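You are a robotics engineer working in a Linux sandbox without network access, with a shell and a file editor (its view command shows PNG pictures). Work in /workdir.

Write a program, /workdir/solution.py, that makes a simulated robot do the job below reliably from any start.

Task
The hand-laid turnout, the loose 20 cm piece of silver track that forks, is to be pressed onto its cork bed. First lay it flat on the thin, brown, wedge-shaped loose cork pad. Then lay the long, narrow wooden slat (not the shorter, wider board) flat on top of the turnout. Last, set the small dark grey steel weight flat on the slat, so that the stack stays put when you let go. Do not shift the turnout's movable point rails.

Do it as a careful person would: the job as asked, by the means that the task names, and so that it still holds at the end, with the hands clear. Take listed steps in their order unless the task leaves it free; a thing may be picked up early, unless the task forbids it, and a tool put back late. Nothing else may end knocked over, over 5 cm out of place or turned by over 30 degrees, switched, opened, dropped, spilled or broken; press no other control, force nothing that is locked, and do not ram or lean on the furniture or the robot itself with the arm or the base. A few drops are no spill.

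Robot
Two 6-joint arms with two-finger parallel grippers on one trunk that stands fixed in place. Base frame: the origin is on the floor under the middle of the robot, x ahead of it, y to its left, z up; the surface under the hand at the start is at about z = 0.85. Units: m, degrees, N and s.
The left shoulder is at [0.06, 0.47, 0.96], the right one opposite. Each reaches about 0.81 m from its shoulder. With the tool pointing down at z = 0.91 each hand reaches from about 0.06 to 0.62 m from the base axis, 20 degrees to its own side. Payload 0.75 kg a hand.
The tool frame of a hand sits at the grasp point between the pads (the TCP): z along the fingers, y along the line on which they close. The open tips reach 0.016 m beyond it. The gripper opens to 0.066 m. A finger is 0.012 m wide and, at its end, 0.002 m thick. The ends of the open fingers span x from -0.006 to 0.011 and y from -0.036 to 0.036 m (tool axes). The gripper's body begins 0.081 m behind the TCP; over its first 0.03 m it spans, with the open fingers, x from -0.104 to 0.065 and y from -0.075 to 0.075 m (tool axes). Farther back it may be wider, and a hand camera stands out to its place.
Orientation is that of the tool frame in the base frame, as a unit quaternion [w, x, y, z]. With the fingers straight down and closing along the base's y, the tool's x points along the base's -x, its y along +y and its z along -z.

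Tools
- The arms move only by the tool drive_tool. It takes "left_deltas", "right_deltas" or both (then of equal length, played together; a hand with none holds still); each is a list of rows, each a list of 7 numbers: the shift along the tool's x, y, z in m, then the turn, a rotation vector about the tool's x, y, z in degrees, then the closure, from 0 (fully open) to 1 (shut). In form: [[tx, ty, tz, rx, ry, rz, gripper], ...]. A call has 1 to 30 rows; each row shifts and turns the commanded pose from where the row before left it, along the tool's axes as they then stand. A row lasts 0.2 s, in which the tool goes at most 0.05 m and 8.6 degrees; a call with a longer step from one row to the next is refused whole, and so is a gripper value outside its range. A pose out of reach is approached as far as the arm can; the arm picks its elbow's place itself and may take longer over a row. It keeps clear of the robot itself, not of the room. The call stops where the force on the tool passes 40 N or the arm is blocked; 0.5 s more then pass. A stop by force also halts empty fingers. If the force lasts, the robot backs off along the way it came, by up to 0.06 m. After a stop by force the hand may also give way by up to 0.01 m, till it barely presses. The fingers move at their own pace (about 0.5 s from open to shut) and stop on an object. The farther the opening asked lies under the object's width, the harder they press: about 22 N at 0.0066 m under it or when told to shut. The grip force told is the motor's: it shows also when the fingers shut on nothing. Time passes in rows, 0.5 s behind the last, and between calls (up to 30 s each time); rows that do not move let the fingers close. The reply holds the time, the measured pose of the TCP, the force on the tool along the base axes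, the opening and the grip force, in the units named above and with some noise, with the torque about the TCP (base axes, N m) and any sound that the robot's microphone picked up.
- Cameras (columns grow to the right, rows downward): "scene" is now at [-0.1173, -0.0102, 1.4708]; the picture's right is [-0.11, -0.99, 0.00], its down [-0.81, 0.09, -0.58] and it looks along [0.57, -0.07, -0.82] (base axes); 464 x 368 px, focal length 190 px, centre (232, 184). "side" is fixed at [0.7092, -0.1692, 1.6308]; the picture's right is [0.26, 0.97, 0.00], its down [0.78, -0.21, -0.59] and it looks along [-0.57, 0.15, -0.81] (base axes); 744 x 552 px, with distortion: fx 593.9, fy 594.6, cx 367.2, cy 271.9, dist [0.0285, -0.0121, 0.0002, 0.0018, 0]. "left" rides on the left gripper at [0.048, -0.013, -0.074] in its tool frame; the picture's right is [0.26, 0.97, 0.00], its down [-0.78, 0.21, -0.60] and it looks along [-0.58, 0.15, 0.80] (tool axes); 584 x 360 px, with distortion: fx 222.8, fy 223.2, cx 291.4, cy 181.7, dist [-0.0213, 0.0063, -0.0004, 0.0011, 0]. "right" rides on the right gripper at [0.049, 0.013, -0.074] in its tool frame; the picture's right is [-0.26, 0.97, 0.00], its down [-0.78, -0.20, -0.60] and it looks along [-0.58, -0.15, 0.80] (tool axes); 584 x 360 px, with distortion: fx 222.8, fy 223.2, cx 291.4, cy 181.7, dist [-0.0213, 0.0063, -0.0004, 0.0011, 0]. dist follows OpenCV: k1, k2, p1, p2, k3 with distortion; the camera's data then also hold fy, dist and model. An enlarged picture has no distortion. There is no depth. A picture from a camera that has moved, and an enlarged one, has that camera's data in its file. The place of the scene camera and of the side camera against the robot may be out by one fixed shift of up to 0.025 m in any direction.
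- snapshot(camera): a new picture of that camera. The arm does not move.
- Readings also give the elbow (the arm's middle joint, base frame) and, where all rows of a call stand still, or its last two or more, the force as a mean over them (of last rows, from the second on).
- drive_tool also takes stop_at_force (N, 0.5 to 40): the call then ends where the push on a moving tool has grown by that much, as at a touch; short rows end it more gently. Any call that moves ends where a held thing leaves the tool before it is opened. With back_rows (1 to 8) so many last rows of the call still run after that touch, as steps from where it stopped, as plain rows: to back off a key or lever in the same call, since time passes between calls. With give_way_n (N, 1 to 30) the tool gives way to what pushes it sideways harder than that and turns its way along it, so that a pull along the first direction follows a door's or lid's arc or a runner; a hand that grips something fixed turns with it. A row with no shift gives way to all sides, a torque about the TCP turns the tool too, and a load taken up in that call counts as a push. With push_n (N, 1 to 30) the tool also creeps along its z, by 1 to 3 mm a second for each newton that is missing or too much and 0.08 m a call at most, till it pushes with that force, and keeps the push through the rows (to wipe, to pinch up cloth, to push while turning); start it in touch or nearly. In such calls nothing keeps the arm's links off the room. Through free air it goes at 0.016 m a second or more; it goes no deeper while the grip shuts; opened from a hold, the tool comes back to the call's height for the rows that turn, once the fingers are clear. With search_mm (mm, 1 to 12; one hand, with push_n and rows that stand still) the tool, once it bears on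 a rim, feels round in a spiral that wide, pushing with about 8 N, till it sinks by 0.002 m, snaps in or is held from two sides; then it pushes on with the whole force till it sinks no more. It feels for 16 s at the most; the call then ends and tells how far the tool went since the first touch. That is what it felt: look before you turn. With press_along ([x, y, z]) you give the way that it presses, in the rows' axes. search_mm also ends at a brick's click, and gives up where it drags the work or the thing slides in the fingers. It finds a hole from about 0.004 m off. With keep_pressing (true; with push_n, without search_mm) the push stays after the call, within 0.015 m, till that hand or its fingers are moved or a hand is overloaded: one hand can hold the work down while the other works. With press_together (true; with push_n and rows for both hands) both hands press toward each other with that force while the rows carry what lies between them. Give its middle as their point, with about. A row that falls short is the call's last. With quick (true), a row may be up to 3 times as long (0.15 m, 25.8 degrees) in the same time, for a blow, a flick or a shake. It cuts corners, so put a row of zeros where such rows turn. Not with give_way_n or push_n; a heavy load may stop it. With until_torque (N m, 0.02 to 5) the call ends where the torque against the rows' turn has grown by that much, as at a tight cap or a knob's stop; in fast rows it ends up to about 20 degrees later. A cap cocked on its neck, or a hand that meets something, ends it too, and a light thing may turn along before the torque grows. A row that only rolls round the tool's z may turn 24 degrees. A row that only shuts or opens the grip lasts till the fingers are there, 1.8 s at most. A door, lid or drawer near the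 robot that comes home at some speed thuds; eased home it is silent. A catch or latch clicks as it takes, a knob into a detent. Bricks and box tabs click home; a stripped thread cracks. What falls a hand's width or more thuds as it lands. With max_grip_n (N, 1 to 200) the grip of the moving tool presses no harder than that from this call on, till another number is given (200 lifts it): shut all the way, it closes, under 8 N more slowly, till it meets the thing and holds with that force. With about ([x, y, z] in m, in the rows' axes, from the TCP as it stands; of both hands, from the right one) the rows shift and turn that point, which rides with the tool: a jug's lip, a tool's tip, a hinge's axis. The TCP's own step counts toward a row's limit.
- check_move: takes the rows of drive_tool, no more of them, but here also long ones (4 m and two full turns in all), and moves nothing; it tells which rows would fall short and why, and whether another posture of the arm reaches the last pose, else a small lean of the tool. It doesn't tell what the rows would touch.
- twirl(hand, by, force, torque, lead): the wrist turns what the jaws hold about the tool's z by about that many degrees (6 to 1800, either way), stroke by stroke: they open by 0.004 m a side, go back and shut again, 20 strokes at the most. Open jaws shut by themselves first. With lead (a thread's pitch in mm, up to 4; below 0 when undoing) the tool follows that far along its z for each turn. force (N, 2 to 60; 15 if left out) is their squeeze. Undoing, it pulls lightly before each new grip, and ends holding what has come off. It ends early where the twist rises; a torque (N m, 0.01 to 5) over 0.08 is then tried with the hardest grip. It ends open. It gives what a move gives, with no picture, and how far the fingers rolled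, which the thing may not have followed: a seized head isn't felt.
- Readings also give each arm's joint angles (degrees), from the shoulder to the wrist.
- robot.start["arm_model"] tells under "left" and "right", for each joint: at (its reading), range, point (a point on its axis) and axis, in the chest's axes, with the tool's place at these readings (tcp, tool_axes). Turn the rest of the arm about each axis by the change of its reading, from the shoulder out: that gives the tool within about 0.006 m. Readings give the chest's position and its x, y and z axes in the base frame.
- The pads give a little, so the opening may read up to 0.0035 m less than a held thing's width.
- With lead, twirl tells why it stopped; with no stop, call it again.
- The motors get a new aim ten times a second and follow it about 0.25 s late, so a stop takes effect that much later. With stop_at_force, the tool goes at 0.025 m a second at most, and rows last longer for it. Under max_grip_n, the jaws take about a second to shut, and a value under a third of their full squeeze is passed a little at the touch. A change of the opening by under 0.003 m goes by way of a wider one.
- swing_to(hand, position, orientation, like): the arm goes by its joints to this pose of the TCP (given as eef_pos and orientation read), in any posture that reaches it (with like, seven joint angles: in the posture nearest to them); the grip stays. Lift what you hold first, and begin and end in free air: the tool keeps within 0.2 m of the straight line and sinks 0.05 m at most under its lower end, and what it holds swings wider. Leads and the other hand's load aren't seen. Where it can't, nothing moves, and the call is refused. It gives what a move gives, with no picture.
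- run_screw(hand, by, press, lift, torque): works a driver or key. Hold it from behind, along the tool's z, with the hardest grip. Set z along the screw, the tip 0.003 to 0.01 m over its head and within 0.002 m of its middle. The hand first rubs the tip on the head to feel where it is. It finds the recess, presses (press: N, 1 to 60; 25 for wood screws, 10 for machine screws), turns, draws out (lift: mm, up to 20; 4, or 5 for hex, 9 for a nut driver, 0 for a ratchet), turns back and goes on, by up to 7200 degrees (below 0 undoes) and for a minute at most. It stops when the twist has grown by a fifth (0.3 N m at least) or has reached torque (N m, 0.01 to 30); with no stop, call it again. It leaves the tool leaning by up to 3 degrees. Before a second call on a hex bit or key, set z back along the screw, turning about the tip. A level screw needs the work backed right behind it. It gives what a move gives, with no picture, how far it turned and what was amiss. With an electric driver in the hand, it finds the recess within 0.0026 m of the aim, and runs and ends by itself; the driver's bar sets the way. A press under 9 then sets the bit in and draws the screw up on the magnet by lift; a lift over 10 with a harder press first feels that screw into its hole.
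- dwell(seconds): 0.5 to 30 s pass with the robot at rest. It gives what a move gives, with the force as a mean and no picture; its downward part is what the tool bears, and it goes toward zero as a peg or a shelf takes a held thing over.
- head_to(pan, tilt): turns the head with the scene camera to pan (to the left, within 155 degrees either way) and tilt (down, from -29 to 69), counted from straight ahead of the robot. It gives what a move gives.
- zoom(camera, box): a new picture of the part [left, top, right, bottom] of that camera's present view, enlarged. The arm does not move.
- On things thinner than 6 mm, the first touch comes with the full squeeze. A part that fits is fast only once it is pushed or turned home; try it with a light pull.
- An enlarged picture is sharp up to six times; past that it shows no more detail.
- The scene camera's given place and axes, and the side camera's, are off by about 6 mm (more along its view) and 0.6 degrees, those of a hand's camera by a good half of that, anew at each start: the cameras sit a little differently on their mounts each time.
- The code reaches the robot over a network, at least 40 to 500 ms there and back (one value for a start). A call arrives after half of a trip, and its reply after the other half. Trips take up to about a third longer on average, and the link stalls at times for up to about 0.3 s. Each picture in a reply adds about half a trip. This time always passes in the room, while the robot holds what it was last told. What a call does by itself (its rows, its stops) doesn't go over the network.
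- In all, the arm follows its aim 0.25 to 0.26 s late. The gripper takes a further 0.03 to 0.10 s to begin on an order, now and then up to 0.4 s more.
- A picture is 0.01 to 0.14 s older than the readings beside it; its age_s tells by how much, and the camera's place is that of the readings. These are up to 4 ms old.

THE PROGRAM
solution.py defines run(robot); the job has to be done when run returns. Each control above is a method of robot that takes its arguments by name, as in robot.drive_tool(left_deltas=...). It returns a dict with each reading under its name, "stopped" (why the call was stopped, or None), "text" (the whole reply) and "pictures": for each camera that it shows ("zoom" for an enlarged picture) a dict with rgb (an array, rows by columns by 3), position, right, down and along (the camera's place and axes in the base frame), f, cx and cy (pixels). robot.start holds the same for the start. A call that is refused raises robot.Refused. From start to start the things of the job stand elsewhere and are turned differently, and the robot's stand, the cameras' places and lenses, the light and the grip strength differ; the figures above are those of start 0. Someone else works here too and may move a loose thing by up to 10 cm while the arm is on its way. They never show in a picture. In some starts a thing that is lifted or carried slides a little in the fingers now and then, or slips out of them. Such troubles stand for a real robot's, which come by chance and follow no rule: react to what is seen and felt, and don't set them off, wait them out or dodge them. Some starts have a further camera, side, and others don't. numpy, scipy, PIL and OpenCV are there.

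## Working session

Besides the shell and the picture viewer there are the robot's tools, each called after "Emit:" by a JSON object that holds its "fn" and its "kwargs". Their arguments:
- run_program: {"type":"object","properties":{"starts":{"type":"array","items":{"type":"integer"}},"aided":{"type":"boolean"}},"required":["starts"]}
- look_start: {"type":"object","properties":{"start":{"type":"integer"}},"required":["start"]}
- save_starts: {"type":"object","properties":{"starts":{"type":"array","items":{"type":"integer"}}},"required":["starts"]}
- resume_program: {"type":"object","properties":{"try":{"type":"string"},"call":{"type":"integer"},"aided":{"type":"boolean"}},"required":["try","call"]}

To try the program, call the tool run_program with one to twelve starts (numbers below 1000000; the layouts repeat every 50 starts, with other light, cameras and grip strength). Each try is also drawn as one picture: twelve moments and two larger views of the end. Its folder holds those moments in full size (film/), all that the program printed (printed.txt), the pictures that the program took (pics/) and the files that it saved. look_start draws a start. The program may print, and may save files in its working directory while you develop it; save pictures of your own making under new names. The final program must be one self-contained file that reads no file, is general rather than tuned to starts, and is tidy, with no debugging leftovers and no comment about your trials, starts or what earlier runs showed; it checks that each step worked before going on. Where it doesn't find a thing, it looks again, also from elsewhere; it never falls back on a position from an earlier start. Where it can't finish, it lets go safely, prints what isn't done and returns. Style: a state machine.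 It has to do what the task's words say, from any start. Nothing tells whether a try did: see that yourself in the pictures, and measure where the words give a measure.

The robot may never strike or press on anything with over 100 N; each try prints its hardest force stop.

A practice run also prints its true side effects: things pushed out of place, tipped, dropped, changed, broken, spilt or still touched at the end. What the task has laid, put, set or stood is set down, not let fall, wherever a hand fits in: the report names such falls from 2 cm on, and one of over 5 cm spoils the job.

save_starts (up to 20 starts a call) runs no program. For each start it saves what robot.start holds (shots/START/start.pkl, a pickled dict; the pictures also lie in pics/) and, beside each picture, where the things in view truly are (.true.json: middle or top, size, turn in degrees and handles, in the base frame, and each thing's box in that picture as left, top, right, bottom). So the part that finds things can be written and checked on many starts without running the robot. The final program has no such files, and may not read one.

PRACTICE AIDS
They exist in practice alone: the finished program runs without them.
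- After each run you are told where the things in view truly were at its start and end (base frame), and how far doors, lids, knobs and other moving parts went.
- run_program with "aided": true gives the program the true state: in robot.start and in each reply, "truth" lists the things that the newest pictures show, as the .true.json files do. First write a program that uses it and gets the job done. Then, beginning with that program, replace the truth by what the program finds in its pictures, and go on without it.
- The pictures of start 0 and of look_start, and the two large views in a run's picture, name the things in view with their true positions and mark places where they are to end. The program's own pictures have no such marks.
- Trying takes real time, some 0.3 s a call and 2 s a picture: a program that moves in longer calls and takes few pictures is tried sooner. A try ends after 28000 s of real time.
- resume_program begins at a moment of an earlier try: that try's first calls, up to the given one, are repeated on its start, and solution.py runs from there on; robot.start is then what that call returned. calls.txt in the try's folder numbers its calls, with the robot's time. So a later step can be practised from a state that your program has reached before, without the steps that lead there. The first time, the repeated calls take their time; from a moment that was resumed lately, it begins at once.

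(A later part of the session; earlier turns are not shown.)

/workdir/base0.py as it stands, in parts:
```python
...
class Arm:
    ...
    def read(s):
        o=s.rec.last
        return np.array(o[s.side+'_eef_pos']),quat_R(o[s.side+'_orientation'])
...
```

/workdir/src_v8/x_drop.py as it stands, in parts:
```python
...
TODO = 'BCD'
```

```bash
cd /workdir; cat src/b_arm.py src/dev.py src/x_drop.py
```

```text
# ---------------------------------------------------------------- arms

class Trouble(Exception):
    """A step did not work out; the job goes on from a fresh look at the bench."""


class Chain:
    """The kinematics of one arm, in its six moving joints (degrees)."""

    JOINTS = [0, 1, 3, 4, 5, 6]

    def __init__(self, model, chest):
        self.rest = np.array(model["at"])[self.JOINTS]
        self.limits = np.array(model["range"])[self.JOINTS]
        self.points = carry(chest, model["point"])[self.JOINTS]
        axes = np.array(model["axis"])[self.JOINTS] @ chest[:3, :3].T
        self.axes = axes / np.linalg.norm(axes, axis=1)[:, None]
        self.tool = chest @ pose(model["tcp"], Rotation.from_matrix(np.array(model["tool_axes"]).T).as_matrix())

    def _links(self, joints):
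        links = [np.eye(4)]
        for axis, point, angle in zip(self.axes, self.points, joints - self.rest):
            rotation = turn(axis * angle)
            links.append(links[-1] @ pose(point - rotation @ point, rotation))
        return links

    def forward(self, joints):
        return self._links(joints)[-1] @ self.tool

    def solve(self, target, joints):
        """The joints nearest to the given ones that reach the target, or come as near as they can."""
        joints = np.array(joints, float)
        for _ in range(30):
            links = self._links(joints)
            tool = links[-1] @ self.tool
            shift, spin = gap(tool, target)
            if np.abs(shift).max() < 1e-5 and np.abs(spin).max() < 2e-3:
                break
            axes = np.array([link[:3, :3] @ axis for link, axis in zip(links, self.axes)])
            levers = tool[:3, 3] - [carry(link, point) for link, point in zip(links, self.points)]
            jacobian = np.vstack([np.cross(axes, levers).T, axes.T])
            error = np.append(np.degrees(shift), spin)
            step = np.linalg.solve(jacobian.T @ jacobian + 1e-6 * np.eye(6), jacobian.T @ error)
            joints += step * min(1, 25 / np.abs(step).max())
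            joints[2] = max(joints[2], 19)
        return joints


class Arm:
    """One arm, steered by where its hand truly is on the bench map.

    Each picture of the hand's camera refines the model of the joints' offsets. Friction holds
    each joint back by a lag that depends on the way it turns; the commands lead by that lag.
    """

    MODEL_SPREAD = np.array([2.0] * 6 + [0.001] * 3 + [0.3] * 3 + [0.015, 0.015, 0.003] + [0.3, 0.3, 0.6])
    LAG = np.array([[-0.15, 0.28, -0.03, -0.1, -0.3, -0.15],       # of a joint that turns up
                    [0.15, 2.45, 0.85, 0.1, 0.22, 0.15]])          # of one that turns down
    DEAD_BAND = np.array([0.08, 0.25, 0.15, 0.2, 0.2, 0.3])        # no joint is reversed for less
    # From shoulder to wrist. The straighter the arm, the sooner its friction reads as a force that stops it.
    EASY_STRETCH, SAFE_STRETCH, FULL_STRETCH = 0.555, 0.586, 0.599

    def __init__(self, robot, side):
        start = robot.start
        self.robot, self.side = robot, side
        self.chain = Chain(start["arm_model"][side],
                           pose(start["chest position"], np.array(start["chest axes"]).T))
        self.shoulder = self.chain.points[1]
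        self.lag, self.drift, self.way = self.LAG, np.zeros((2, 6)), np.zeros(6)
        self.asked_opening, self.easy_stretch = FULL_OPENING, self.EASY_STRETCH
        self.sightings = []
        self.model, self.nudge = np.zeros(18), np.eye(4)
        self._read(start)
        self.aim = self.joints.copy()
        view = View(start["pictures"][side])
        view.pose = inverse(self.reading) @ view.pose
        view.fit_fingers(self.opening)
        self.mount = view.pose

    def _read(self, reply):
        w, x, y, z = reply[self.side + "_orientation"]
        self.reading = pose(reply[self.side + "_eef_pos"], Rotation.from_quat([x, y, z, w]).as_matrix())
        self.joints = self.chain.solve(self.reading, np.array(reply[self.side + "_joint angles"])[Chain.JOINTS])
        self.opening = reply[self.side + "_gripper_width"]
        self.grip_force = reply[self.side + "_grasp_force"]
        self.bears = reply[self.side + "_ft_force"][2] > 15     # more than the joints' friction accounts for

    # ---- where the hand is

    @staticmethod
    def _frames(model):
        """The map's pose against the robot and the camera's against its drawn place."""
        middle = np.array([0.35, 0, BENCH_Z])
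        rotation = turn(model[15:18])
        return pose(middle + model[12:15] - rotation @ middle, rotation), pose(model[6:9], turn(model[9:12]))

    def _predict(self, model, joints):
        outer, inner = self._frames(model)
        return outer @ self.chain.forward(joints + model[:6]) @ inner

    @property
    def hand(self):
        return self.nudge @ self._predict(self.model, self.joints)

    def joints_for(self, hand, near):
        outer, inner = self._frames(self.model)
        target = inverse(self.nudge @ outer) @ hand @ inverse(inner)
        return self.chain.solve(target, near + self.model[:6]) - self.model[:6]

    def learn(self, view, joints):
        """Takes in a registered picture of the hand's camera, made at these joints."""
        hand = view.pose @ inverse(self.mount)
        self.sightings = [sighting for sighting in self.sightings[-11:]
                          if np.abs(sighting[0] - joints).max() > 3] + [(joints, hand)]

        def misfit(scaled):
            gaps = [gap(self._predict(scaled * self.MODEL_SPREAD, at), seen) for at, seen in self.sightings]
            return np.concatenate([scaled] + [np.append(shift / 0.0005, spin / 0.12) for shift, spin in gaps])

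        self.model = least_squares(misfit, self.model / self.MODEL_SPREAD, max_nfev=4).x * self.MODEL_SPREAD
        self.nudge = hand @ inverse(self._predict(self.model, joints))

    def look(self, bench, held=None):
        """A picture of the hand's camera with its true pose. `held` are the corners of a load, in the hand's frame."""
        view = View(self.robot.snapshot(camera=self.side)["pictures"][self.side])
        view.hide_fingers()
        for search in (False, True):
            view.pose = self.hand @ self.mount
            backdrop = view if held is None else view.without(carry(self.hand, held))
            if bench.register(backdrop, search):
                note('   look', *[g * k for g, k in zip(gap(self.hand, backdrop.pose @ inverse(self.mount)), (1e3, 1))], search)
                self.learn(backdrop, self.joints)
                break
            note('   registration failed', search)
        view.pose = self.hand @ self.mount
        return view

    def bearing(self, places):
        """Direction and distance from the shoulder to places on the map, as complex numbers."""
        return places - self._shoulder() @ (1, 1j, 0)

    def _shoulder(self):
        return carry(self.nudge @ self._frames(self.model)[0], self.shoulder)

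    def stretch(self, wrists, height):
        """How far from the shoulder the wrist is at these places (complex) and this height."""
        return np.hypot(np.abs(self.bearing(wrists)), height - self._shoulder()[2])

    def within_reach(self, hand):
        """The hand's pose, drawn toward the shoulder as far as it takes to keep the elbow well bent."""
        wrist = carry(hand, (0, 0, -HAND_LENGTH))
        out = self.bearing(wrist @ (1, 1j, 0))
        reach = np.sqrt((self.easy_stretch + 0.023) ** 2 - (wrist[2] - self._shoulder()[2]) ** 2)
        back = out * min(0, reach / abs(out) - 1)
        return pose((back.real, back.imag, 0)) @ hand

    def leaning(self, hand):
        """The hand's pose, leant about the fingertips toward the shoulder if it is out of reach otherwise."""
        tip = pose(carry(hand, TIP))
        axis = -1j * np.exp(1j * np.angle(self.bearing(tip[:3, 3] @ (1, 1j, 0))))
        for angle in range(13):
            leant = tip @ pose(rotation=turn((angle * axis.real, angle * axis.imag, 0))) @ inverse(tip) @ hand
            wrist = carry(leant, (0, 0, -HAND_LENGTH))
            if self.stretch(wrist @ (1, 1j, 0), wrist[2] + 0.015) < self.SAFE_STRETCH:
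                break
        return leant

    # ---- moving

    def _drive(self, aims, **options):
        """Sends one row for each set of commanded joints."""
        rows, last = [], self.chain.forward(self.aim)
        closure = float(np.clip(1 - self.asked_opening / FULL_OPENING, 0, 1))
        for aim in aims:
            goal = self.chain.forward(aim)
            shift, spin = gap(last, goal)
            count = int(max(np.linalg.norm(shift) / 0.048, np.linalg.norm(spin) / 8.4)) + 1
            for step in [between(last, goal, (k + 1) / count) for k in range(count)]:
                delta = inverse(last) @ step
                rows.append([*map(float, delta[:3, 3]), *map(float, turn_vector(delta[:3, :3])), closure])
                last = step
        for first in range(0, len(rows), 30):
            reply = self.robot.drive_tool(**{self.side + "_deltas": rows[first:first + 30]}, **options)
            self._read(reply)
            if reply["stopped"]:
                self.aim, self.way = self.joints.copy(), np.zeros(6)
                if "force" in reply["stopped"]:
                    self.easy_stretch = max(self.easy_stretch - 0.008, 0.53)
                raise Trouble(f"{self.side} arm: {reply['stopped']}")
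        self.aim = aims[-1]

    def _load(self, hand):
        """Each joint's lag against its usual one: the shoulder's grows with the reach."""
        return np.array([1, np.linalg.norm((hand[:3, 3] - self.shoulder)[:2]) / 0.5, 1, 1, 1, 1])

    def _follow(self, hands, free):
        """Leads the hand through the poses, a row each. In free air it also learns the lags."""
        joints, aim, aims, start = self.joints, self.aim, [], self.hand[:3, 3]
        for hand in hands:
            goal = self.joints_for(hand, joints)
            moving = ((goal - joints) * self.way > 0) | (np.abs(goal - joints) > self.DEAD_BAND)
            self.way = np.where(moving, np.sign(goal - joints), self.way)
            lags = self._load(hand) * self.lag + np.exp(-np.linalg.norm(hand[:3, 3] - start) / 0.02) * self.drift
            aim = np.where(moving, goal - np.where(self.way > 0, *lags), aim)
            joints = np.where(moving, goal, joints)
            aims.append(aim)
        self._drive(aims + aims[-1:])
        if free:
            extra = np.clip(self.joints - self.aim - self._load(self.hand) * self.lag, -0.6, 0.6)
            extra *= [self.way > 0, self.way < 0]
            self.lag, self.drift = self.lag + 0.12 * extra, 0.7 * extra

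    def twist(self, hand):
        """How far the hand is turned against the line of the arm; the wrist cannot pass half a turn."""
        return wrap(yaw_of(hand @ FINGERS_DOWN) - np.angle(self.bearing(hand[:3, 3] @ (1, 1j, 0)), deg=True))

    def swing(self, start, goal):
        """The hand's turn about the vertical between two poses, the way round that the wrist allows."""
        twist = self.twist(goal) - self.twist(start)
        return twist + wrap(yaw_of(goal @ FINGERS_DOWN) - yaw_of(start @ FINGERS_DOWN) - twist)

    def route(self, *goals, step=0.025):
        """The hand's poses on straight ways from one goal to the next."""
        hands = [self.hand]
        for goal in goals:
            start = hands[-1]
            swing = self.swing(start, goal)
            unturned = pose(goal[:3, 3], turn((0, 0, -swing)) @ goal[:3, :3])
            shift, lean = gap(start, unturned)
            count = int(max(np.linalg.norm(shift) / step, np.linalg.norm(lean) / 4, abs(swing) / 7)) + 1
            for share in np.arange(1, count + 1) / count:
                hand = between(start, unturned, share)
                hands.append(pose(hand[:3, 3], turn((0, 0, share * swing)) @ hand[:3, :3]))
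        return hands

    def move(self, *goals, step=0.025, free=True):
        self._follow(self.route(*goals, step=step)[1:], free)

    def height_over(self, goal):
        return self.hand[2, 3] - goal[2, 3]

    def settle(self, goal, height):
        """Corrects the hand until it stands over the goal at about this height, or bears on something."""
        for _ in range(6):
            shift, spin = gap(self.hand, goal)
            now = self.height_over(goal)
            note('   settle', shift * 1e3, spin)
            aligned = np.hypot(*shift[:2]) < 0.0013 and np.abs(spin).max() < 0.7
            if self.bears or aligned and -0.003 < now - height < 0.0015:
                return
            self.move(raised(goal, now - 0.0003 if -0.002 < now - height < 0 else height), step=0.003)
        if np.hypot(*gap(self.hand, goal)[0][:2]) > 0.004:
            raise Trouble(f"the {self.side} hand does not get to its goal")

    def _sink(self, goal, depth):
        """Lowers the hand toward the goal and past it, yielding the height asked for after each small step."""
        height = self.height_over(goal)
        while height > -depth:
            height = min(height, self.height_over(goal)) - np.clip(height / 3, 0.001, 0.004)
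            self.move(raised(goal, height), step=0.002, free=height > 0.003)
            note('   down %.1f' % (height * 1e3), gap(goal, self.hand)[0] * 1e3, gap(goal, self.hand)[1])
            yield height

    def lower(self, goal):
        """Lowers the hand until it is at the goal, bears on something, or stalls though asked to go past it."""
        for height in self._sink(goal, 0.003):
            if self.height_over(goal) < 0.0007 or self.bears or height < min(self.height_over(goal) - 0.003, 0):
                return

    def touch(self, goal, opening):
        """Lowers the hand until it stalls or the fingertips rub, which shows as force in a short closing stroke."""
        self.asked_opening = opening + 0.0035
        for height in self._sink(goal, 0.008):
            if min(height, self.height_over(goal)) < 0.002:
                self.set_opening(opening)
                note('   rub %.1f %.1f' % (self.grip_force, 1e3 * (self.opening - opening)))
                if self.grip_force > 0.9 or height < min(self.height_over(goal) - 0.0036, -0.002):
                    return
                self.asked_opening = opening + 0.0035
        raise Trouble(f"the {self.side} hand finds nothing to land on")

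    def upright(self, x, y, z):
        """The hand pointing down, with y counted toward the arm's own side."""
        return pose((x, y if self.side == "left" else -y, z)) @ FINGERS_DOWN

    def park(self):
        """Swings the hand out of the head's view, by its joints."""
        target = self.upright(0.26, 0.37, 1.12)
        x, y, z, w = Rotation.from_matrix(target[:3, :3]).as_quat()
        like = np.insert(self.chain.solve(target, self.chain.rest), 2, 0)
        self._read(self.robot.swing_to(hand=self.side, position=[float(v) for v in target[:3, 3]],
                                       orientation=[float(v) for v in (w, x, y, z)],
                                       like=[float(v) for v in like]))
        self.aim, self.way = self.chain.solve(target, self.joints), np.zeros(6)

    def set_opening(self, opening, limit=200):
        self.asked_opening = opening
        self._drive([self.aim], max_grip_n=limit)

    def pinch(self, width):
        """Closes slowly, so as not to jolt the thing, and squeezes once it is there. Tells whether it is."""
        for limit in (7, 7, 11, 16):
            self.set_opening(width - 0.005, limit)
            note('   pinch', limit, '%.1f %.1f' % (self.opening * 1e3, self.grip_force))
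            if self.opening < width + 0.001:
                break
        if abs(self.opening - width) < 0.003:
            self.set_opening(0)
            note('   squeeze %.1f %.1f' % (self.opening * 1e3, self.grip_force))
        return abs(self.opening - width) < 0.003


import pickle, time, traceback
np.set_printoptions(suppress=True, linewidth=200, precision=2)
CLOCK = [0, 0]
def note(*a, dump=None):
    if dump:
        v = dump[1]
        if dump[0] != 'known':
            with open('dumps.seq', 'ab') as f: pickle.dump((CLOCK[0], dump[0], dict(log=v.log.astype(np.float16), clear=v.clear, pose=v.pose, focal=v.focal, centre=v.centre, distortion=v.distortion), *dump[2:]), f)
        return
    open('trace.txt', 'a').write('%3d %5.1f ' % tuple(CLOCK) + ' '.join(map(str, a)) + '\n')
class Recorder:
    def __init__(s, robot):
        s._r = robot; s.start = robot.start; s.Refused = robot.Refused; s.keep('start', {}, robot.start)
    def keep(s, *item):
        with open('log.seq', 'ab') as f: pickle.dump(item, f)
    def __getattr__(s, name):
        def call(**k):
            o = getattr(s._r, name)(**k); s.keep(name, k, o); CLOCK[:] = CLOCK[0] + 1, o.get('t', CLOCK[1]); return o
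        return call
def run(robot):
    try:
        Job(Recorder(robot)).run()
    except Exception:
        traceback.print_exc(); note(traceback.format_exc())

# fault injection (development only): lets the load fall at awkward places
_travel = Job.travel
STATE = {}
def travel(self, hand):
    arm, shape = self.grip.arm, self.grip.shape
    if not STATE:
        STATE['rng'] = rng = np.random.default_rng(int(abs(self.robot.start['left_eef_pos'][0]) * 1e4) + int(abs(self.robot.start['right_eef_pos'][1]) * 1e4))
        STATE['todo'] = list(TODO)
    rng, todo = STATE['rng'], STATE['todo']
    target = None
    if shape is SLAT and 'A' in todo and WEIGHT in self.scene.places:
        here = arm.hand @ self.held
        w = self.scene.places[WEIGHT]
        cand = [level_pose(*w[:2, 3], BENCH_Z, yaw_of(here) + a) @ pose((x, 0, 0)) for a in (-40, -20, 0, 20, 40) for x in rng.uniform(-0.08, 0.08, 6)]
        cand = [c for c in cand if arm.stretch(carry(c @ inverse(self.held), (0, 0, -HAND_LENGTH)) @ (1, 1j, 0), 1.11) < 0.575 and abs(arm.twist(c @ inverse(self.held))) < 150]
        if cand:
            todo.remove('A'); target = cand[rng.integers(len(cand))]
    key = {TURNOUT: 'B', SLAT: 'C', WEIGHT: 'D'}[shape]
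    if target is None and self.purpose == 'seat' and key in todo and np.linalg.norm(gap(hand, self.hand_at_goal())[0]) < 0.001:
        todo.remove(key)
        side = np.sign((inverse(self.goal) @ arm.hand @ self.held)[1, 3])
        lo, hi = {'B': (0.01, 0.03), 'C': (0.01, 0.038), 'D': (0.012, 0.03)}[key]
        target = self.goal @ level_pose(rng.uniform(-0.015, 0.015), side * rng.uniform(lo, hi), 0, rng.uniform(-8, 8))
    if target is None:
        return _travel(self, hand)
    _travel(self, target @ inverse(self.held))
    note('INJECT drop', shape.name, (inverse(self.goal) @ arm.hand @ self.held)[:3, 3] * 1e3)
    arm.set_opening(self.grip.width + 0.014)
    self.held = None
    raise Trouble('INJECT')
Job.travel = travel
TODO = 'BCD'
```

```bash
cd /workdir; sed -n 1,480p src/c_job.py
```

```text
# ---------------------------------------------------------------- the bench as a whole

class Scene:
    """What the head's camera shows: the map of the bench and the places of the things on it."""

    CLUTTER_HEIGHT = 0.032

    def __init__(self, robot):
        self.robot, self.places, self.earlier = robot, {}, {}
        robot.head_to(pan=0, tilt=52)
        whole = View(robot.snapshot(camera="scene")["pictures"]["scene"])
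        size = np.array(whole.log.shape[1::-1]) * whole.focal[0] / 740
        middles = whole.project([(0.37, 0.215, BENCH_Z), (0.37, -0.205, BENCH_Z)])
        self.boxes = [[int(value) for value in (*(middle - size / 2), *(middle + size / 2))] for middle in middles]
        self.tilt, self.rise = np.eye(3), 0.0
        self.photograph()

    def photograph(self):
        self.pictures = [self.robot.zoom(camera="scene", box=box)["pictures"]["zoom"] for box in self.boxes]
        self.earlier, self.places = {**self.earlier, **self.places}, {}
        self._draw_map()

    def _draw_map(self):
        views = [View(picture) for picture in self.pictures]
        for view in views:
            view.pose = pose(view.eye + (0, 0, self.rise), self.tilt @ view.pose[:3, :3])
        self.bench = BenchMap(views)

    def calibrate(self, hand_views):
        """Corrects the camera's tilt by pictures of the hands' cameras and its height by the things' sizes."""
        equations = [self.bench.register(view, search=True) for view in hand_views]
        self.tilt = turn(camera_tilt([equation for equation in equations if equation]))
        self._draw_map()
        scale = np.mean([shape.apparent_size(self.bench) or 1 for shape in (TURNOUT, SLAT)])
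        self.rise = (self.bench.eye[2] - BENCH_Z) * (1 / scale - 1)
        note('calibrated', [e is not None for e in equations], turn_vector(self.tilt), round(scale, 4))
        self._draw_map()

    def locate(self, view):
        """Seeks the things that are still missing in a map, from the top of the stack down."""
        for shape in STACK[::-1]:
            if shape not in self.places:
                self._seek(shape, view)
            if shape in self.places:
                view = view.without(shape.body(self.places[shape], 0.001))

    def _seek(self, shape, view):
        earlier = self.earlier.get(shape)
        note(dump=('known', view, shape.name, earlier))
        place = shape.find(view, earlier)
        if place is not None:
            place = self._rest(shape, place, view.eye)
        if earlier is not None:     # within the stack, edges crowd and hide each other: what the hands knew holds
            covered = bool(self.load_on(shape, earlier))
            if place is None:
                place = earlier if covered else None
            elif (covered or earlier[2, 3] > BENCH_Z) and shape.near(earlier, place, (0.005, 0.0035, 3)):
                place = earlier
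        if place is not None:
            self.places[shape] = place

    def _rest(self, shape, place, eye):
        """Slides a place along the line of sight until it rests on the bench or on a thing lower in the stack."""
        def at_level(level):
            sight = eye - (place @ shape.face)[:3, 3]
            x, y, _ = place[:3, 3] + sight * (level - place[2, 3]) / sight[2]
            return level_pose(x, y, level, yaw_of(place))

        for lower in STACK[:STACK.index(shape)][::-1]:
            if lower in self.earlier:
                lifted = at_level(self.earlier[lower][2, 3] + lower.height)
                if lower.near(self.earlier[lower], lifted, (lower.length / 2, lower.width / 2, np.inf)):
                    return lifted
        return at_level(BENCH_Z)

    def load_on(self, shape, place):
        """The things later in the stack that lie on a thing at this place."""
        return [upper for upper in STACK[STACK.index(shape) + 1:] if upper in self.places
                and overlap(upper.footprint(self.places[upper]), shape.footprint(place))]

    def ground(self, shape, area):
        """The level of the highest top in an area, apart from this thing's own."""
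        return max([place[2, 3] + other.height for other, place in self.places.items()
                    if other is not shape and overlap(area, other.footprint(place, 0.001))], default=BENCH_Z)

    def touches_stack(self, shape):
        """Whether a thing lies on or against one that is lower in the stack."""
        footprint = shape.footprint(self.places[shape], 0.005)
        return any(overlap(footprint, lower.footprint(self.places[lower])) for lower in STACK[:STACK.index(shape)])

    def seat(self, shape):
        """Where a thing belongs: centred on the one before it in the stack."""
        return self.places[below(shape)] @ pose((0, 0, below(shape).height))

    def _seated(self, shape):
        """Whether a thing is seen on its seat. One that already bears a load is given more leeway."""
        if shape not in self.places or below(shape) not in self.places:
            return False
        place = self.places[shape]
        leeway = np.array([0.014, 0.0045, 12 if shape is WEIGHT else 4]) * (1.4 if self.load_on(shape, place) else 1)
        return shape.near(self.seat(shape), place, leeway)

    def unseated(self):
        """The things from the first one on that is not seen to lie on its seat."""
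        return next((STACK[index:] for index in range(1, len(STACK)) if not self._seated(STACK[index])), ())

    def _clutter(self, size):
        """Where the map shows something other than bare wood or the job's things, at least `size` mm thick."""
        mask = shrink(grow(~self.bench.wood, 4), 4) & self.bench.clear
        for shape, place in self.places.items():
            mask &= ~self.bench.covered_by(shape.body(place, 0.007))
        return grow(shrink(mask, size // 2), size // 2 - 2)

    def room(self, *ignored):
        """A function that tells how far places (complex) are from the bench's edge and from all other things."""
        bench = self.bench
        taken = self._clutter(8) | ~bench.clear
        for shape, place in self.places.items():
            if shape not in ignored:
                taken |= bench.covered_by(shape.footprint(place, 0.002))
        if TURNOUT not in ignored:
            taken |= bench.covered_by(TURNOUT.footprint(self.seat(TURNOUT)))
        return bench.distance_to(taken)

    def highest_under(self, moved, way):
        """The level of the highest top that a thing passes over on its way through these places."""
        level, clutter = BENCH_Z, self._clutter(22)
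        for place in way:
            swept = moved.footprint(raised(place, BENCH_Z - place[2, 3]), 0.012)
            if clutter[self.bench.covered_by(swept)].any():
                return BENCH_Z + self.CLUTTER_HEIGHT
            for shape, other in self.places.items():
                if shape is not moved and overlap(swept, shape.footprint(other)):
                    level = max(level, other[2, 3] + shape.height)
        return level


# ---------------------------------------------------------------- planning

def flat(place):
    """A place as a position and a heading, both complex."""
    return place[:3, 3] @ (1, 1j, 0), np.exp(1j * np.radians(yaw_of(place)))


class Grip:
    """How a hand takes a thing: at which of its holds, which way round, and leaning by how much."""

    def __init__(self, arm, shape, hold, flip, pitch):
        self.arm, self.shape, self.flip, self.pitch = arm, shape, flip, pitch
        self.frame, self.width = hold
        self.offset = self.frame[0, 3]
        self.drags = shape is TURNOUT and pitch != 0    # in leaning fingers it pivots, and its far end stays down
        self.tapered = shape is TURNOUT and self.offset > 0     # clear of the point rails, but it may turn a little
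        self.keys = [(shape, self.offset), (shape, self.offset, arm, flip, pitch)]

    @classmethod
    def choices(cls, arms, shape):
        return [cls(arm, shape, hold, flip, pitch) for arm in arms for hold in shape.holds
                for flip in (0, 180) for pitch in (0, -8, 8, -16, 16, -24, 24)]

    def hand(self, place):
        """The hand's pose on the thing: fingertips level with its underside, or higher on the tall weight."""
        height = 0.0043 * abs(np.sin(np.radians(self.pitch))) + (0.004 if self.shape is WEIGHT else 0)
        lean = pose(rotation=turn((0, -self.pitch, 0)))
        return place @ self.frame @ level_pose(0, 0, height, self.flip) @ lean @ FINGERS_DOWN @ pose(-TIP)

    def cost(self, start, goal, gain=0.0):
        """How awkward it is to carry the thing between flat places (also arrays of them); infinite if impossible.

        `gain` is the reach that the hand may add at the goal by leaning.
        """
        pitch, length = np.radians(self.pitch), HAND_LENGTH + TIP[2]
        height = BENCH_Z + 0.025 + length * np.cos(pitch)
        tips = [position + self.offset * heading for position, heading in (start, goal)]
        twists = [np.angle(heading * (-1 if self.flip else 1) / self.arm.bearing(tip))
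                  for tip, (_, heading) in zip(tips, (start, goal))]
        twist, swing = np.maximum(np.abs(twists[0]), np.abs(twists[1])), twists[1] - twists[0]
        longest, possible = 0, twist < np.radians(155)
        for share in np.linspace(0, 1, 5):
            tip = tips[0] + share * (tips[1] - tips[0])
            ahead = np.exp(1j * (np.angle(self.arm.bearing(tip)) + twists[0] + share * swing))
            stretch = self.arm.stretch(tip - length * np.sin(pitch) * ahead, height)
            longest, possible = np.maximum(longest, stretch), possible & (stretch < Arm.FULL_STRETCH + share * gain)
        off_centre = (self.offset - self.shape.holds[0][0][0, 3]) / (0.003 if self.shape is TURNOUT else 0.01)
        if self.tapered:
            off_centre = 1.5 + self.offset / 0.04
        cost = ((np.maximum(longest - self.arm.easy_stretch, 0) / 0.013) ** 3 + (self.pitch / 8) ** 2
                + (twist / np.radians(130)) ** 2 + np.abs(swing) / 4 + off_centre ** 2)
        if self.drags:
            cost = cost + 25 + np.abs(tips[1] - tips[0]) / 0.004 + np.abs(np.angle(goal[1] / start[1], deg=True))
        return np.where(possible, cost, np.inf)

    def cost_to_seat(self, start, seat):
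        if self.drags or self.tapered:
            return np.full(np.shape(start[0]), np.inf)
        return self.cost(start, flat(seat), gain=0.03)

    def _lanes(self, scene):
        """The areas that the closing fingertips sweep, left and right of the thing, and the ground's level in each."""
        lane = np.array([(x, self.width / 2 + y, 0) for x in (-0.005, 0.005) for y in (-0.001, 0.007)])
        lanes = [carry(scene.places[self.shape] @ self.frame, lane * (1, side, 1)) for side in (1, -1)]
        return lanes, [scene.ground(self.shape, lane) for lane in lanes]

    def crowding(self, scene, room):
        """The cost of other things lying where the fingers come down. A raised finger could catch the point rails."""
        lanes, levels = self._lanes(scene)
        rails = carry(scene.places[TURNOUT], POINT_RAILS)
        catches = any(level > BENCH_Z and overlap(lane, rails) for lane, level in zip(lanes, levels))
        space = room(np.mean(lanes, 1) @ (1, 1j, 0)).min()
        return (max(0, 0.012 - space) / 0.0036) ** 2 + (sum(levels) - 2 * BENCH_Z) / 0.0001 + 300 * catches

    def footing(self, scene):
        """The thing's place as the fingers have to meet it.

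        A thin thing may lean on what lies beside it: the lower fingertip then goes down to the ground
        and the other one stays just above its own. On the tall weight both stay above the higher one.
        """
        place, (left, right) = scene.places[self.shape], self._lanes(scene)[1]
        if self.shape is WEIGHT:
            return raised(place, max(0, max(left, right) - 0.002 - place[2, 3]))
        step = left - right + 0.001 * np.sign(round(left - right, 4))
        roll = pose(rotation=turn((np.degrees(np.arctan2(step, self.width + 0.008)), 0, 0)))
        return raised(place, min(left, right) + abs(step) / 2 - place[2, 3]) @ self.frame @ roll @ inverse(self.frame)


def free_spots(shape, room):
    """The flat places where a thing can be put down on the bench, and what it costs that some are cramped."""
    xs, ys, yaws = np.meshgrid(np.arange(0.18, 0.5, 0.012), np.arange(-0.25, 0.25, 0.012), np.arange(0, 360, 15))
    positions, headings = (xs + 1j * ys).ravel(), np.exp(1j * np.radians(yaws.ravel()))
    corners = shape.footprint(np.eye(4)) @ (1, 1j, 0)
    outline = np.linspace(corners, np.roll(corners, -1), 12, endpoint=False).ravel()
    frame, width = shape.holds[0]
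    fingers = frame[0, 3] + np.array([1j, -1j]) * (width / 2 + 0.008)
    space = room(positions + headings * np.append(outline, fingers)[:, None]).min(0)
    usable = space > 0.008
    return (positions[usable], headings[usable]), (np.maximum(0.025 - space[usable], 0) / 0.01) ** 2


def plan_transfer(scene, arms, shape, aside, failed):
    """The grip, the goal and the purpose of the next carry; grips that have failed before count as worse.

    The goal is the thing's seat if one hand can well bring it there and it is not to go aside,
    else a free spot from where it can be brought there.
    """
    place, room = scene.places[shape], scene.room(shape)
    grips = Grip.choices(arms, shape)
    seats = [scene.seat(shape if not aside else TURNOUT) @ level_pose(0, 0, 0, flip)
             for flip in range(0, 360, shape.period)]
    taking = {grip: grip.crowding(scene, room) + 1.5 * sum(map(failed.count, grip.keys)) for grip in grips}
    options = [(taking[grip] + grip.cost_to_seat(flat(place), seat), grip, seat, "seat")
               for grip in grips for seat in seats if not aside]
    spots, cramped = free_spots(shape, room)
    if len(cramped) and all(cost > 8 for cost, *_ in options):
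        onward = np.min([grip.cost_to_seat(spots, seat) for grip in grips for seat in seats], 0)
        detour = 8 + cramped + (np.minimum(onward, 60) if aside else onward)
        detour[np.abs(spots[0] - flat(place)[0]) < 0.02] = np.inf
        for grip in grips:
            costs = taking[grip] + grip.cost(flat(place), spots) + detour
            position, heading = spots[0][costs.argmin()], spots[1][costs.argmin()]
            spot = level_pose(position.real, position.imag, BENCH_Z, np.angle(heading, deg=True))
            options.append((costs.min(), grip, spot, "spot"))
    cost, *plan = min(options, key=lambda option: option[0], default=(np.inf,))
    if np.isinf(cost):
        raise Trouble(f"no hand can bring the {shape.name} to its place")
    note('PLAN', shape.name, plan[0].arm.side, 'offset', round(plan[0].offset, 3), 'flip', plan[0].flip, 'pitch', plan[0].pitch, plan[2], plan[1][:3, 3], round(yaw_of(plan[1])), 'cost %.1f' % cost)
    return plan


def plan_way(scene, grip, held, end):
    """The cost of the best way to carry a load to a pose of the hand, and the pose at that way's bend.

    The load is to stay over the bench and, as it may sag or slip, not to pass over other things.
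    """
    arm, shape, start = grip.arm, grip.shape, grip.arm.hand
    first, last, swing = flat(start)[0], flat(end)[0], arm.swing(start, end)
    xs, ys, shares = np.meshgrid(*[np.linspace(-0.12, 0.12, 9)] * 2, np.linspace(0, 1, 5))
    bends, shares = (first + last) / 2 + (xs + 1j * ys).ravel(), shares.ravel()
    hands, turns = [np.vstack([np.linspace(begin, middle, 20), np.linspace(middle, finish, 20)])
                    for begin, middle, finish in ((first, bends, last), (0, shares * swing, swing))]

    def track(point):
        return hands + (point @ (1, 1j, 0) - first) * np.exp(1j * np.radians(turns))

    def length_near(along, distance):
        places = track(carry(start @ held, (along * shape.length, 0, 0)))
        nearness = np.clip(1 - (distance(places[1:]) - shape.width / 2) / 0.015, 0, 1)
        return (np.abs(np.diff(places, axis=0)) * nearness).sum(0)

    cost = np.abs(bends - first) + np.abs(last - bends) + 0.02 * np.abs(shares - 0.5)
    cost += 20 * length_near(0, scene.bench.distance_to(~scene.bench.clear))
    for room in (scene.room(shape), scene.room(shape, *STACK[:STACK.index(shape)])):
        cost += 2 * sum(length_near(along, room) for along in np.linspace(-0.47, 0.47, 6))
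    wrist = carry(start, (0, 0, -HAND_LENGTH))
    stretch = arm.stretch(track(wrist), wrist[2])
    cost += 100 * np.maximum(stretch.max(0) - max(arm.easy_stretch + 0.02, stretch[[0, -1]].max()), 0)
    twists = arm.twist(start) + turns - np.angle(arm.bearing(hands) / arm.bearing(first), deg=True)
    cost += np.maximum(np.abs(twists).max(0) - 160, 0)
    bend, share = bends[cost.argmin()], shares[cost.argmin()]
    note('   way %.2f direct %.2f' % (cost.min(), cost[len(cost) // 2]), np.round(1e3 * (bend - (first + last) / 2)), share)
    return cost.min(), pose((bend.real, bend.imag, start[2, 3]), turn((0, 0, share * swing)) @ start[:3, :3])


# ---------------------------------------------------------------- the job

class Job:
    """A state machine: each state is a method that returns the next one."""

    MAX_TROUBLES, MAX_CARRIES = 16, 28
    CLEARANCE = 0.024                       # under a load, which may sag or slide in the fingers
    HIGHEST_CARRY = BENCH_Z + 0.045
    SHORT_BY = {TURNOUT: 0, SLAT: 0.003, WEIGHT: 0.002}
    LOOKOUTS = ((0.42, 0.22), (0.42, 0.05), (0.3, 0.05), (0.3, 0.22))

    def __init__(self, robot):
        self.robot = robot
        self.arms = [Arm(robot, side) for side in ("left", "right")]
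        self.first_views = [(View(robot.start["pictures"][arm.side]), arm.joints) for arm in self.arms]
        self.scene = None
        self.grip = self.goal = None        # of the carry under way
        self.purpose = None                 # of that carry: "seat", "spot" or "back"
        self.held = None                    # the thing's pose in the hand's frame
        self.failed = []                    # the keys of the grips that ended in trouble
        self.doubted = {}                   # places at which a hand's camera has missed a thing
        self.troubles = self.carries = 0

    def run(self):
        state = self.prepare
        while state:
            note(state.__name__)
            try:
                state = state()
            except (Trouble, self.robot.Refused, cv2.error, ValueError) as trouble:
                print(f"{state.__name__}: {trouble}")
                note('TROUBLE', trouble)
                self.troubles += 1
                self.failed += self.grip.keys if self.grip else []
                state = self.recover if self.troubles < self.MAX_TROUBLES + 8 else self.report

    # ---- states

    def prepare(self):
        """Clears the head's view, maps the bench and ties the arms to that map."""
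        for arm in self.arms:
            arm.park()
        self.scene = Scene(self.robot)
        self.scene.calibrate([view for view, _ in self.first_views])
        for arm, (view, joints) in zip(self.arms, self.first_views):
            if self.scene.bench.register(view, search=True):
                arm.learn(view, joints)
        return self.survey

    def survey(self):
        """Finds all things anew, with the hands clear."""
        self.scene.photograph()
        self.scene.locate(self.scene.bench)
        if self.troubles > self.MAX_TROUBLES or self.carries > self.MAX_CARRIES or not self.scene.unseated():
            return self.report
        return self.look_around if self.missing() else self.decide

    def look_around(self):
        """Seeks what the head's camera misses with the hands' cameras."""
        for arm in self.arms:
            for x, y in self.LOOKOUTS:
                if self.missing():
                    arm.move(arm.within_reach(arm.upright(x, y, BENCH_Z + 0.16)), step=0.04)
                    self.scene.locate(BenchMap([arm.look(self.scene.bench)]))
            arm.park()
        if self.missing():
            raise Trouble("not found: " + ", ".join(self.missing()))
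        return self.decide if self.scene.unseated() else self.report

    def decide(self):
        """Plans the next carry: the lowest thing that is not on its seat, or first what is in its way."""
        scene = self.scene
        shape, *later = scene.unseated()
        in_the_way = scene.load_on(shape, scene.places[shape]) + [
            other for other in later if other in scene.places
            and overlap(other.footprint(scene.places[other], 0.008), shape.footprint(scene.seat(shape)))]
        shape = max(in_the_way, key=STACK.index, default=shape)
        # Fingers that take a thing off the stack may drag what is under it, so that has to be seen bare again.
        aside = bool(in_the_way) or scene.touches_stack(shape)
        self.grip, self.goal, self.purpose = plan_transfer(scene, self.arms, shape, aside, self.failed)
        self.carries += 1
        return self.approach

    def approach(self):
        """Brings the open fingers down over the thing, looking twice whether it is still there."""
        grip, arm, shape = self.grip, self.grip.arm, self.grip.shape
        arm.asked_opening = grip.width + 0.016
        arm.move(arm.within_reach(raised(grip.hand(self.scene.places[shape]), 0.085)), step=0.04)
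        self.confirm(shape)
        hand = grip.hand(grip.footing(self.scene))
        clear = 0.024 if shape is WEIGHT else 0.009
        arm.move(raised(hand, clear + 0.025), raised(hand, clear + 0.005), step=0.012)
        self.confirm(shape)
        arm.settle(grip.hand(grip.footing(self.scene)), clear)
        return self.grasp

    def grasp(self):
        """Takes the thing by its sides; the thin ones need the fingertips down on what they lie on."""
        grip, arm, shape = self.grip, self.grip.arm, self.grip.shape
        place = grip.footing(self.scene)
        hand = grip.hand(place)
        note('   footing', turn_vector((inverse(self.scene.places[shape]) @ place)[:3, :3]), np.array(grip._lanes(self.scene)[1]) * 1e3 - 850)
        if shape is WEIGHT:
            place = self.scene.places[shape]
            arm.lower(hand)
        else:
            arm.touch(hand, grip.width + 0.008)
        if not arm.pinch(grip.width):
            raise Trouble(f"the {shape.name} is not properly between the fingers")
        note('   grasped', gap(hand, arm.hand)[0] * 1e3, gap(hand, arm.hand)[1])
        along, _, up = carry(inverse(place), arm.hand[:3, 3]) - carry(inverse(place), hand[:3, 3])
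        self.held = inverse(hand) @ place @ pose((-along, 0, -up))
        arm.move(raised(arm.hand, 0.008), raised(arm.hand, self.CLEARANCE), step=0.008)
        self.check_load()
        return self.transport

    def transport(self):
        """Carries the thing over its goal. It stops beside a seat first, to see the support."""
        arm, shape = self.grip.arm, self.grip.shape
        if self.purpose == "seat":
            above = raised(self.goal @ inverse(self.held), 0.03)
            sides = [pose(self.goal[:3, :3] @ (0, side, 0) + above[:3, :3] @ (0.025, 0, 0) * (1, 1, 0)) @ above
                     for side in (0.05, -0.05)]
            self.travel(arm.within_reach(min(sides, key=lambda hand: 2 * abs(arm.bearing(flat(hand)[0]))
                                             + plan_way(self.scene, self.grip, self.held, arm.within_reach(hand))[0])))
            on_seat = inverse(self.scene.seat(shape)) @ self.goal
            self.confirm(below(shape), self.check_load())
            self.goal = self.scene.seat(shape) @ on_seat
        hand = self.hand_at_goal()
        self.travel(hand)
        arm.move(raised(hand, 0.013), step=0.01)
        self.check_load()
        arm.settle(hand, 0.008)
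        return self.set_down

    def set_down(self):
        """Lowers the thing onto its goal. Over the turnout it stops just short: rubbing would drag the point rails."""
        arm, shape = self.grip.arm, self.grip.shape
        arm.lower(raised(self.hand_at_goal(), self.SHORT_BY[shape] if self.goal[2, 3] > BENCH_Z else 0))
        landed = arm.hand @ self.held
        note('   landed', gap(self.goal, landed)[0] * 1e3, gap(self.goal, landed)[1])
        self.scene.places[shape] = level_pose(*landed[:2, 3], self.goal[2, 3], yaw_of(landed))
        return self.let_go

    def let_go(self):
        """Opens the fingers a little, draws them straight up and clears the view."""
        arm, self.held = self.grip.arm, None
        arm.set_opening(self.grip.width + 0.012)
        if arm.hand[2, 3] < BENCH_Z + 0.08:
            arm.move(raised(arm.hand, 0.01), raised(arm.hand, 0.03),
                     arm.within_reach(raised(arm.hand, 0.09)), step=0.015)
        arm.park()
        self.grip = None
        return self.survey

    def recover(self):
        """Puts back what the hand still holds, or puts it down on the spot if that has failed too."""
        if self.grip is None:
            for arm in self.arms:
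                arm.park()
            return self.survey if self.scene else self.prepare
        if not self.holding() or self.troubles > self.MAX_TROUBLES + 4:
            return self.let_go
        if self.purpose != "back":
            self.goal, self.purpose = self.scene.places[self.grip.shape], "back"
            return self.transport
        here = self.grip.arm.hand @ self.held
        self.goal = level_pose(*here[:2, 3], BENCH_Z, yaw_of(here))
        return self.set_down

    def report(self):
        left = self.scene.unseated() if self.scene else STACK[1:]
        for shape in left:
            print(f"Not done: the {shape.name} is not seen lying on the {below(shape).name}.")
        if not left:
            print("Done: turnout on the cork pad, slat on the turnout, weight on the slat.")
```

```bash
cd /workdir; sed -n 481,1100p src/c_job.py
```

```text
    # ---- steps and checks that the states share

    def missing(self):
        """The names of the things that the next carry needs and that have not been found."""
        needed = STACK[:len(STACK) - len(self.scene.unseated()) + 1]
        return [shape.name for shape in needed if shape not in self.scene.places]

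    def holding(self):
        return self.held is not None and self.grip.arm.opening > self.grip.width - 0.004

    def hand_at_goal(self):
        return self.grip.arm.leaning(self.goal @ inverse(self.held))

    def travel(self, hand):
        """Carries the load over to the hand's pose, just high enough to clear what lies on the way."""
        arm, shape = self.grip.arm, self.grip.shape
        way = [arm.hand, plan_way(self.scene, self.grip, self.held, hand)[1], hand]
        level = self.scene.highest_under(shape, [step @ self.held for step in arm.route(*way[1:], step=0.015)])
        for index, load in enumerate([step @ self.held for step in way]):
            lift = level + self.CLEARANCE - carry(load, shape.corners)[:, 2].min()
            way[index] = raised(way[index], min(lift, self.HIGHEST_CARRY - load[2, 3]))
        note('   travel', [round(1e3 * ((end @ self.held)[2, 3] - BENCH_Z)) for end in way])
        arm.move(*way, step=0.02)

    def confirm(self, shape, view=None):
        """Makes sure with the hand's camera that a thing still lies where it was, and corrects a small miss."""
        view = view or self.grip.arm.look(self.scene.bench)
        known = self.scene.places[shape]
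        place, score, share = shape.fit(view, known)
        _, sideways, turned = shape.offset(known, place)
        note(dump=('confirm', view, shape.name, known))
        note('   confirm', shape.name, shape.offset(known, place) * (1e3, 1e3, 1), 'score %.2f share %.2f' % (score, share))
        if share < 0.1:
            return
        if score < 0.55:
            vouched_for = shape in self.doubted and shape.near(self.doubted[shape], known, (0.002, 0.0015, 1.5))
            if not vouched_for or score < 0.25:
                self.doubted[shape] = known
                raise Trouble(f"the {shape.name} is not where it was")
        elif abs(sideways) > 0.002 or abs(turned) > 2.5:
            self.scene.places[shape] = known @ level_pose(0, sideways, 0, turned)

    def check_load(self):
        """Makes sure that the thing is still in the fingers; returns the hand's picture without it."""
        arm, shape = self.grip.arm, self.grip.shape
        if not self.holding():
            raise Trouble(f"the {shape.name} has slipped out")
        view = arm.look(self.scene.bench, shape.body(self.held, 0.004))
        note(dump=('load', view, shape.name, arm.hand @ self.held, arm.hand))
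        if shape is WEIGHT:
            self.held = inverse(arm.hand) @ shape.fit_in_fingers(view, arm.hand @ self.held)
        return view.without(shape.body(arm.hand @ self.held, 0.002))
```

```bash
cd /workdir; cp -r src src_v9; python3 - <<'E'
s=open('src/x_drop.py').read()
s=s.replace("STATE['todo'] = list(TODO)","STATE['todo'] = list(TODO[rng.integers(len(TODO))])")
s=s.replace("TODO = 'BCD'","TODO = ['BBC', 'BCC']")
open('src/x_drop.py','w').write(s)
E
sh build.sh; cat src/x_drop.py >> solution.py; python3 -m py_compile solution.py; cat sm.py; cat t64.py; cat t47.py; cat rd.py; ls runs | tail -12; df -h /workdir; free -m
```

```text
# one-line summary per try of a run
import sys,glob,pickle,re,numpy as np
N={'hand-laid turnout':'T','cork turnout pad':'P','wooden slat':'S','steel gluing weight':'W'}
for d in sorted(glob.glob(f'runs/{sys.argv[1]}_start*'),key=lambda d:int(d.split('start')[1])):
    try: L=__import__('rd').rd(d)
    except Exception as e: print(d,'no log'); continue
    cur={}; first={}; bl=[]
    for n,k,o in L:
        for t in o.get('truth') or []:
            cur[t['name']]=t; first.setdefault(t['name'],t)
            if t['name']=='point blades': bl.append(t['now'])
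    tr=open(d+'/trace.txt').read(); out=d[5:]+' calls %d carries %d'%(len(L),tr.count('PLAN'))
    if cur:
        g={v:cur[k] for k,v in N.items()}
        def fr(k):
            yaw=g[k]['yaw']+{'T':86.85,'P':3.8}.get(k,0); h=np.exp(1j*np.radians(yaw)); return complex(*g[k]['centre'][:2])-h*{'T':(0.08-7.24j)/1e3,'P':3.81j/1e3}.get(k,0),h
        for a,b in ('PT','TS','SW'):
            (p,h),(q,h2)=fr(a),fr(b); e=(q-p)/h*1e3; ang=np.angle(h2/h,deg=True); ang=ang if b=='T' else (ang+90)%180-90
            out+=' %s(%.0f %.1f %.0f z%.0f)'%(b,e.real,e.imag,ang,g[b]['centre'][2]*1e3)
        out+=' padmove %.0f blades %s/%s'%(1e3*np.linalg.norm(np.subtract(g['P']['centre'],first['cork turnout pad']['centre'])),bl[-1] if bl else None,max(map(abs,bl)) if bl else None)
    print(out,'|','; '.join(m[0]+' '+m[1][:60] for m in re.findall(r'(\d+)\s+[\d.]+ TROUBLE (.*)',tr)),'| regfail',tr.count('failed True'),'EXC' if 'Traceback' in tr else '')
# when did the blades move
import sys,re,rd
for run in sys.argv[1:]:
    L=rd.rd('runs/'+run); ev=[(int(m[1]),m[2]) for m in (re.match(r'\s*(\d+)\s+[\d.]+ (.*)',l) for l in open(f'runs/{run}/trace.txt')) if m]
    last=(0,0); li=0; cur=[0,0]
    for i,(n,k,o) in enumerate(L):
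        tt={t['name']:t for t in o.get('truth') or []}
        if 'point blades' in tt:
            b=tt['point blades']['now']
            if abs(b-last[0])>0.09:
                plan=[l for a,l in ev if a<i and l.startswith('PLAN')][-1]; st=[l for a,l in ev if a<i and re.fullmatch(r'\w+',l)][-1]
                print(run,li,'->',i,'blades',b,plan[5:50],st,'|',' / '.join(l.strip()[:40] for a,l in ev if a==i))
                last=(b,0)
            li=i
import sys,pickle,numpy as np
L=__import__('rd').rd(f'runs/{sys.argv[1]}')
last=None
for i,(n,k,o) in enumerate(L):
    tt={t['name']:t for t in o.get('truth') or []}
    if tt:
        s=' '.join('%s %s %.1f'%(nm[:5],np.round(1e3*np.array(tt[nm]['centre']),1),tt[nm].get('yaw',0)) for nm in ('hand-laid turnout','cork turnout pad','wooden slat','steel gluing weight') if nm in tt)
        s+=' blades %s bar %s'%(tt.get('point blades',{}).get('now'),tt.get('throw bar',{}).get('now'))
        if s!=last: print(i,n,k.get('camera'),'%.0f'%o.get('t',0),s)
        last=s
import pickle,os
def rd(d,name='log'):
    if os.path.exists(f'{d}/{name}.pkl'): return pickle.load(open(f'{d}/{name}.pkl','rb'))
    out=[]
    with open(f'{d}/{name}.seq','rb') as f:
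        while True:
            try: out.append(pickle.load(f))
            except Exception: return out
018_start67
018_start70
018_start74
018_start77
019_start53
019_start55
019_start58
019_start59
019_start61
019_start63
019_start64
019_start71
Filesystem      Size  Used Avail Use% Mounted on
/dev/vda        252G   17G   65G  21% /
               total        used        free      shared  buff/cache   available
Mem:            3987         378        3309          13         540        3609
Swap:              0           0           0
```

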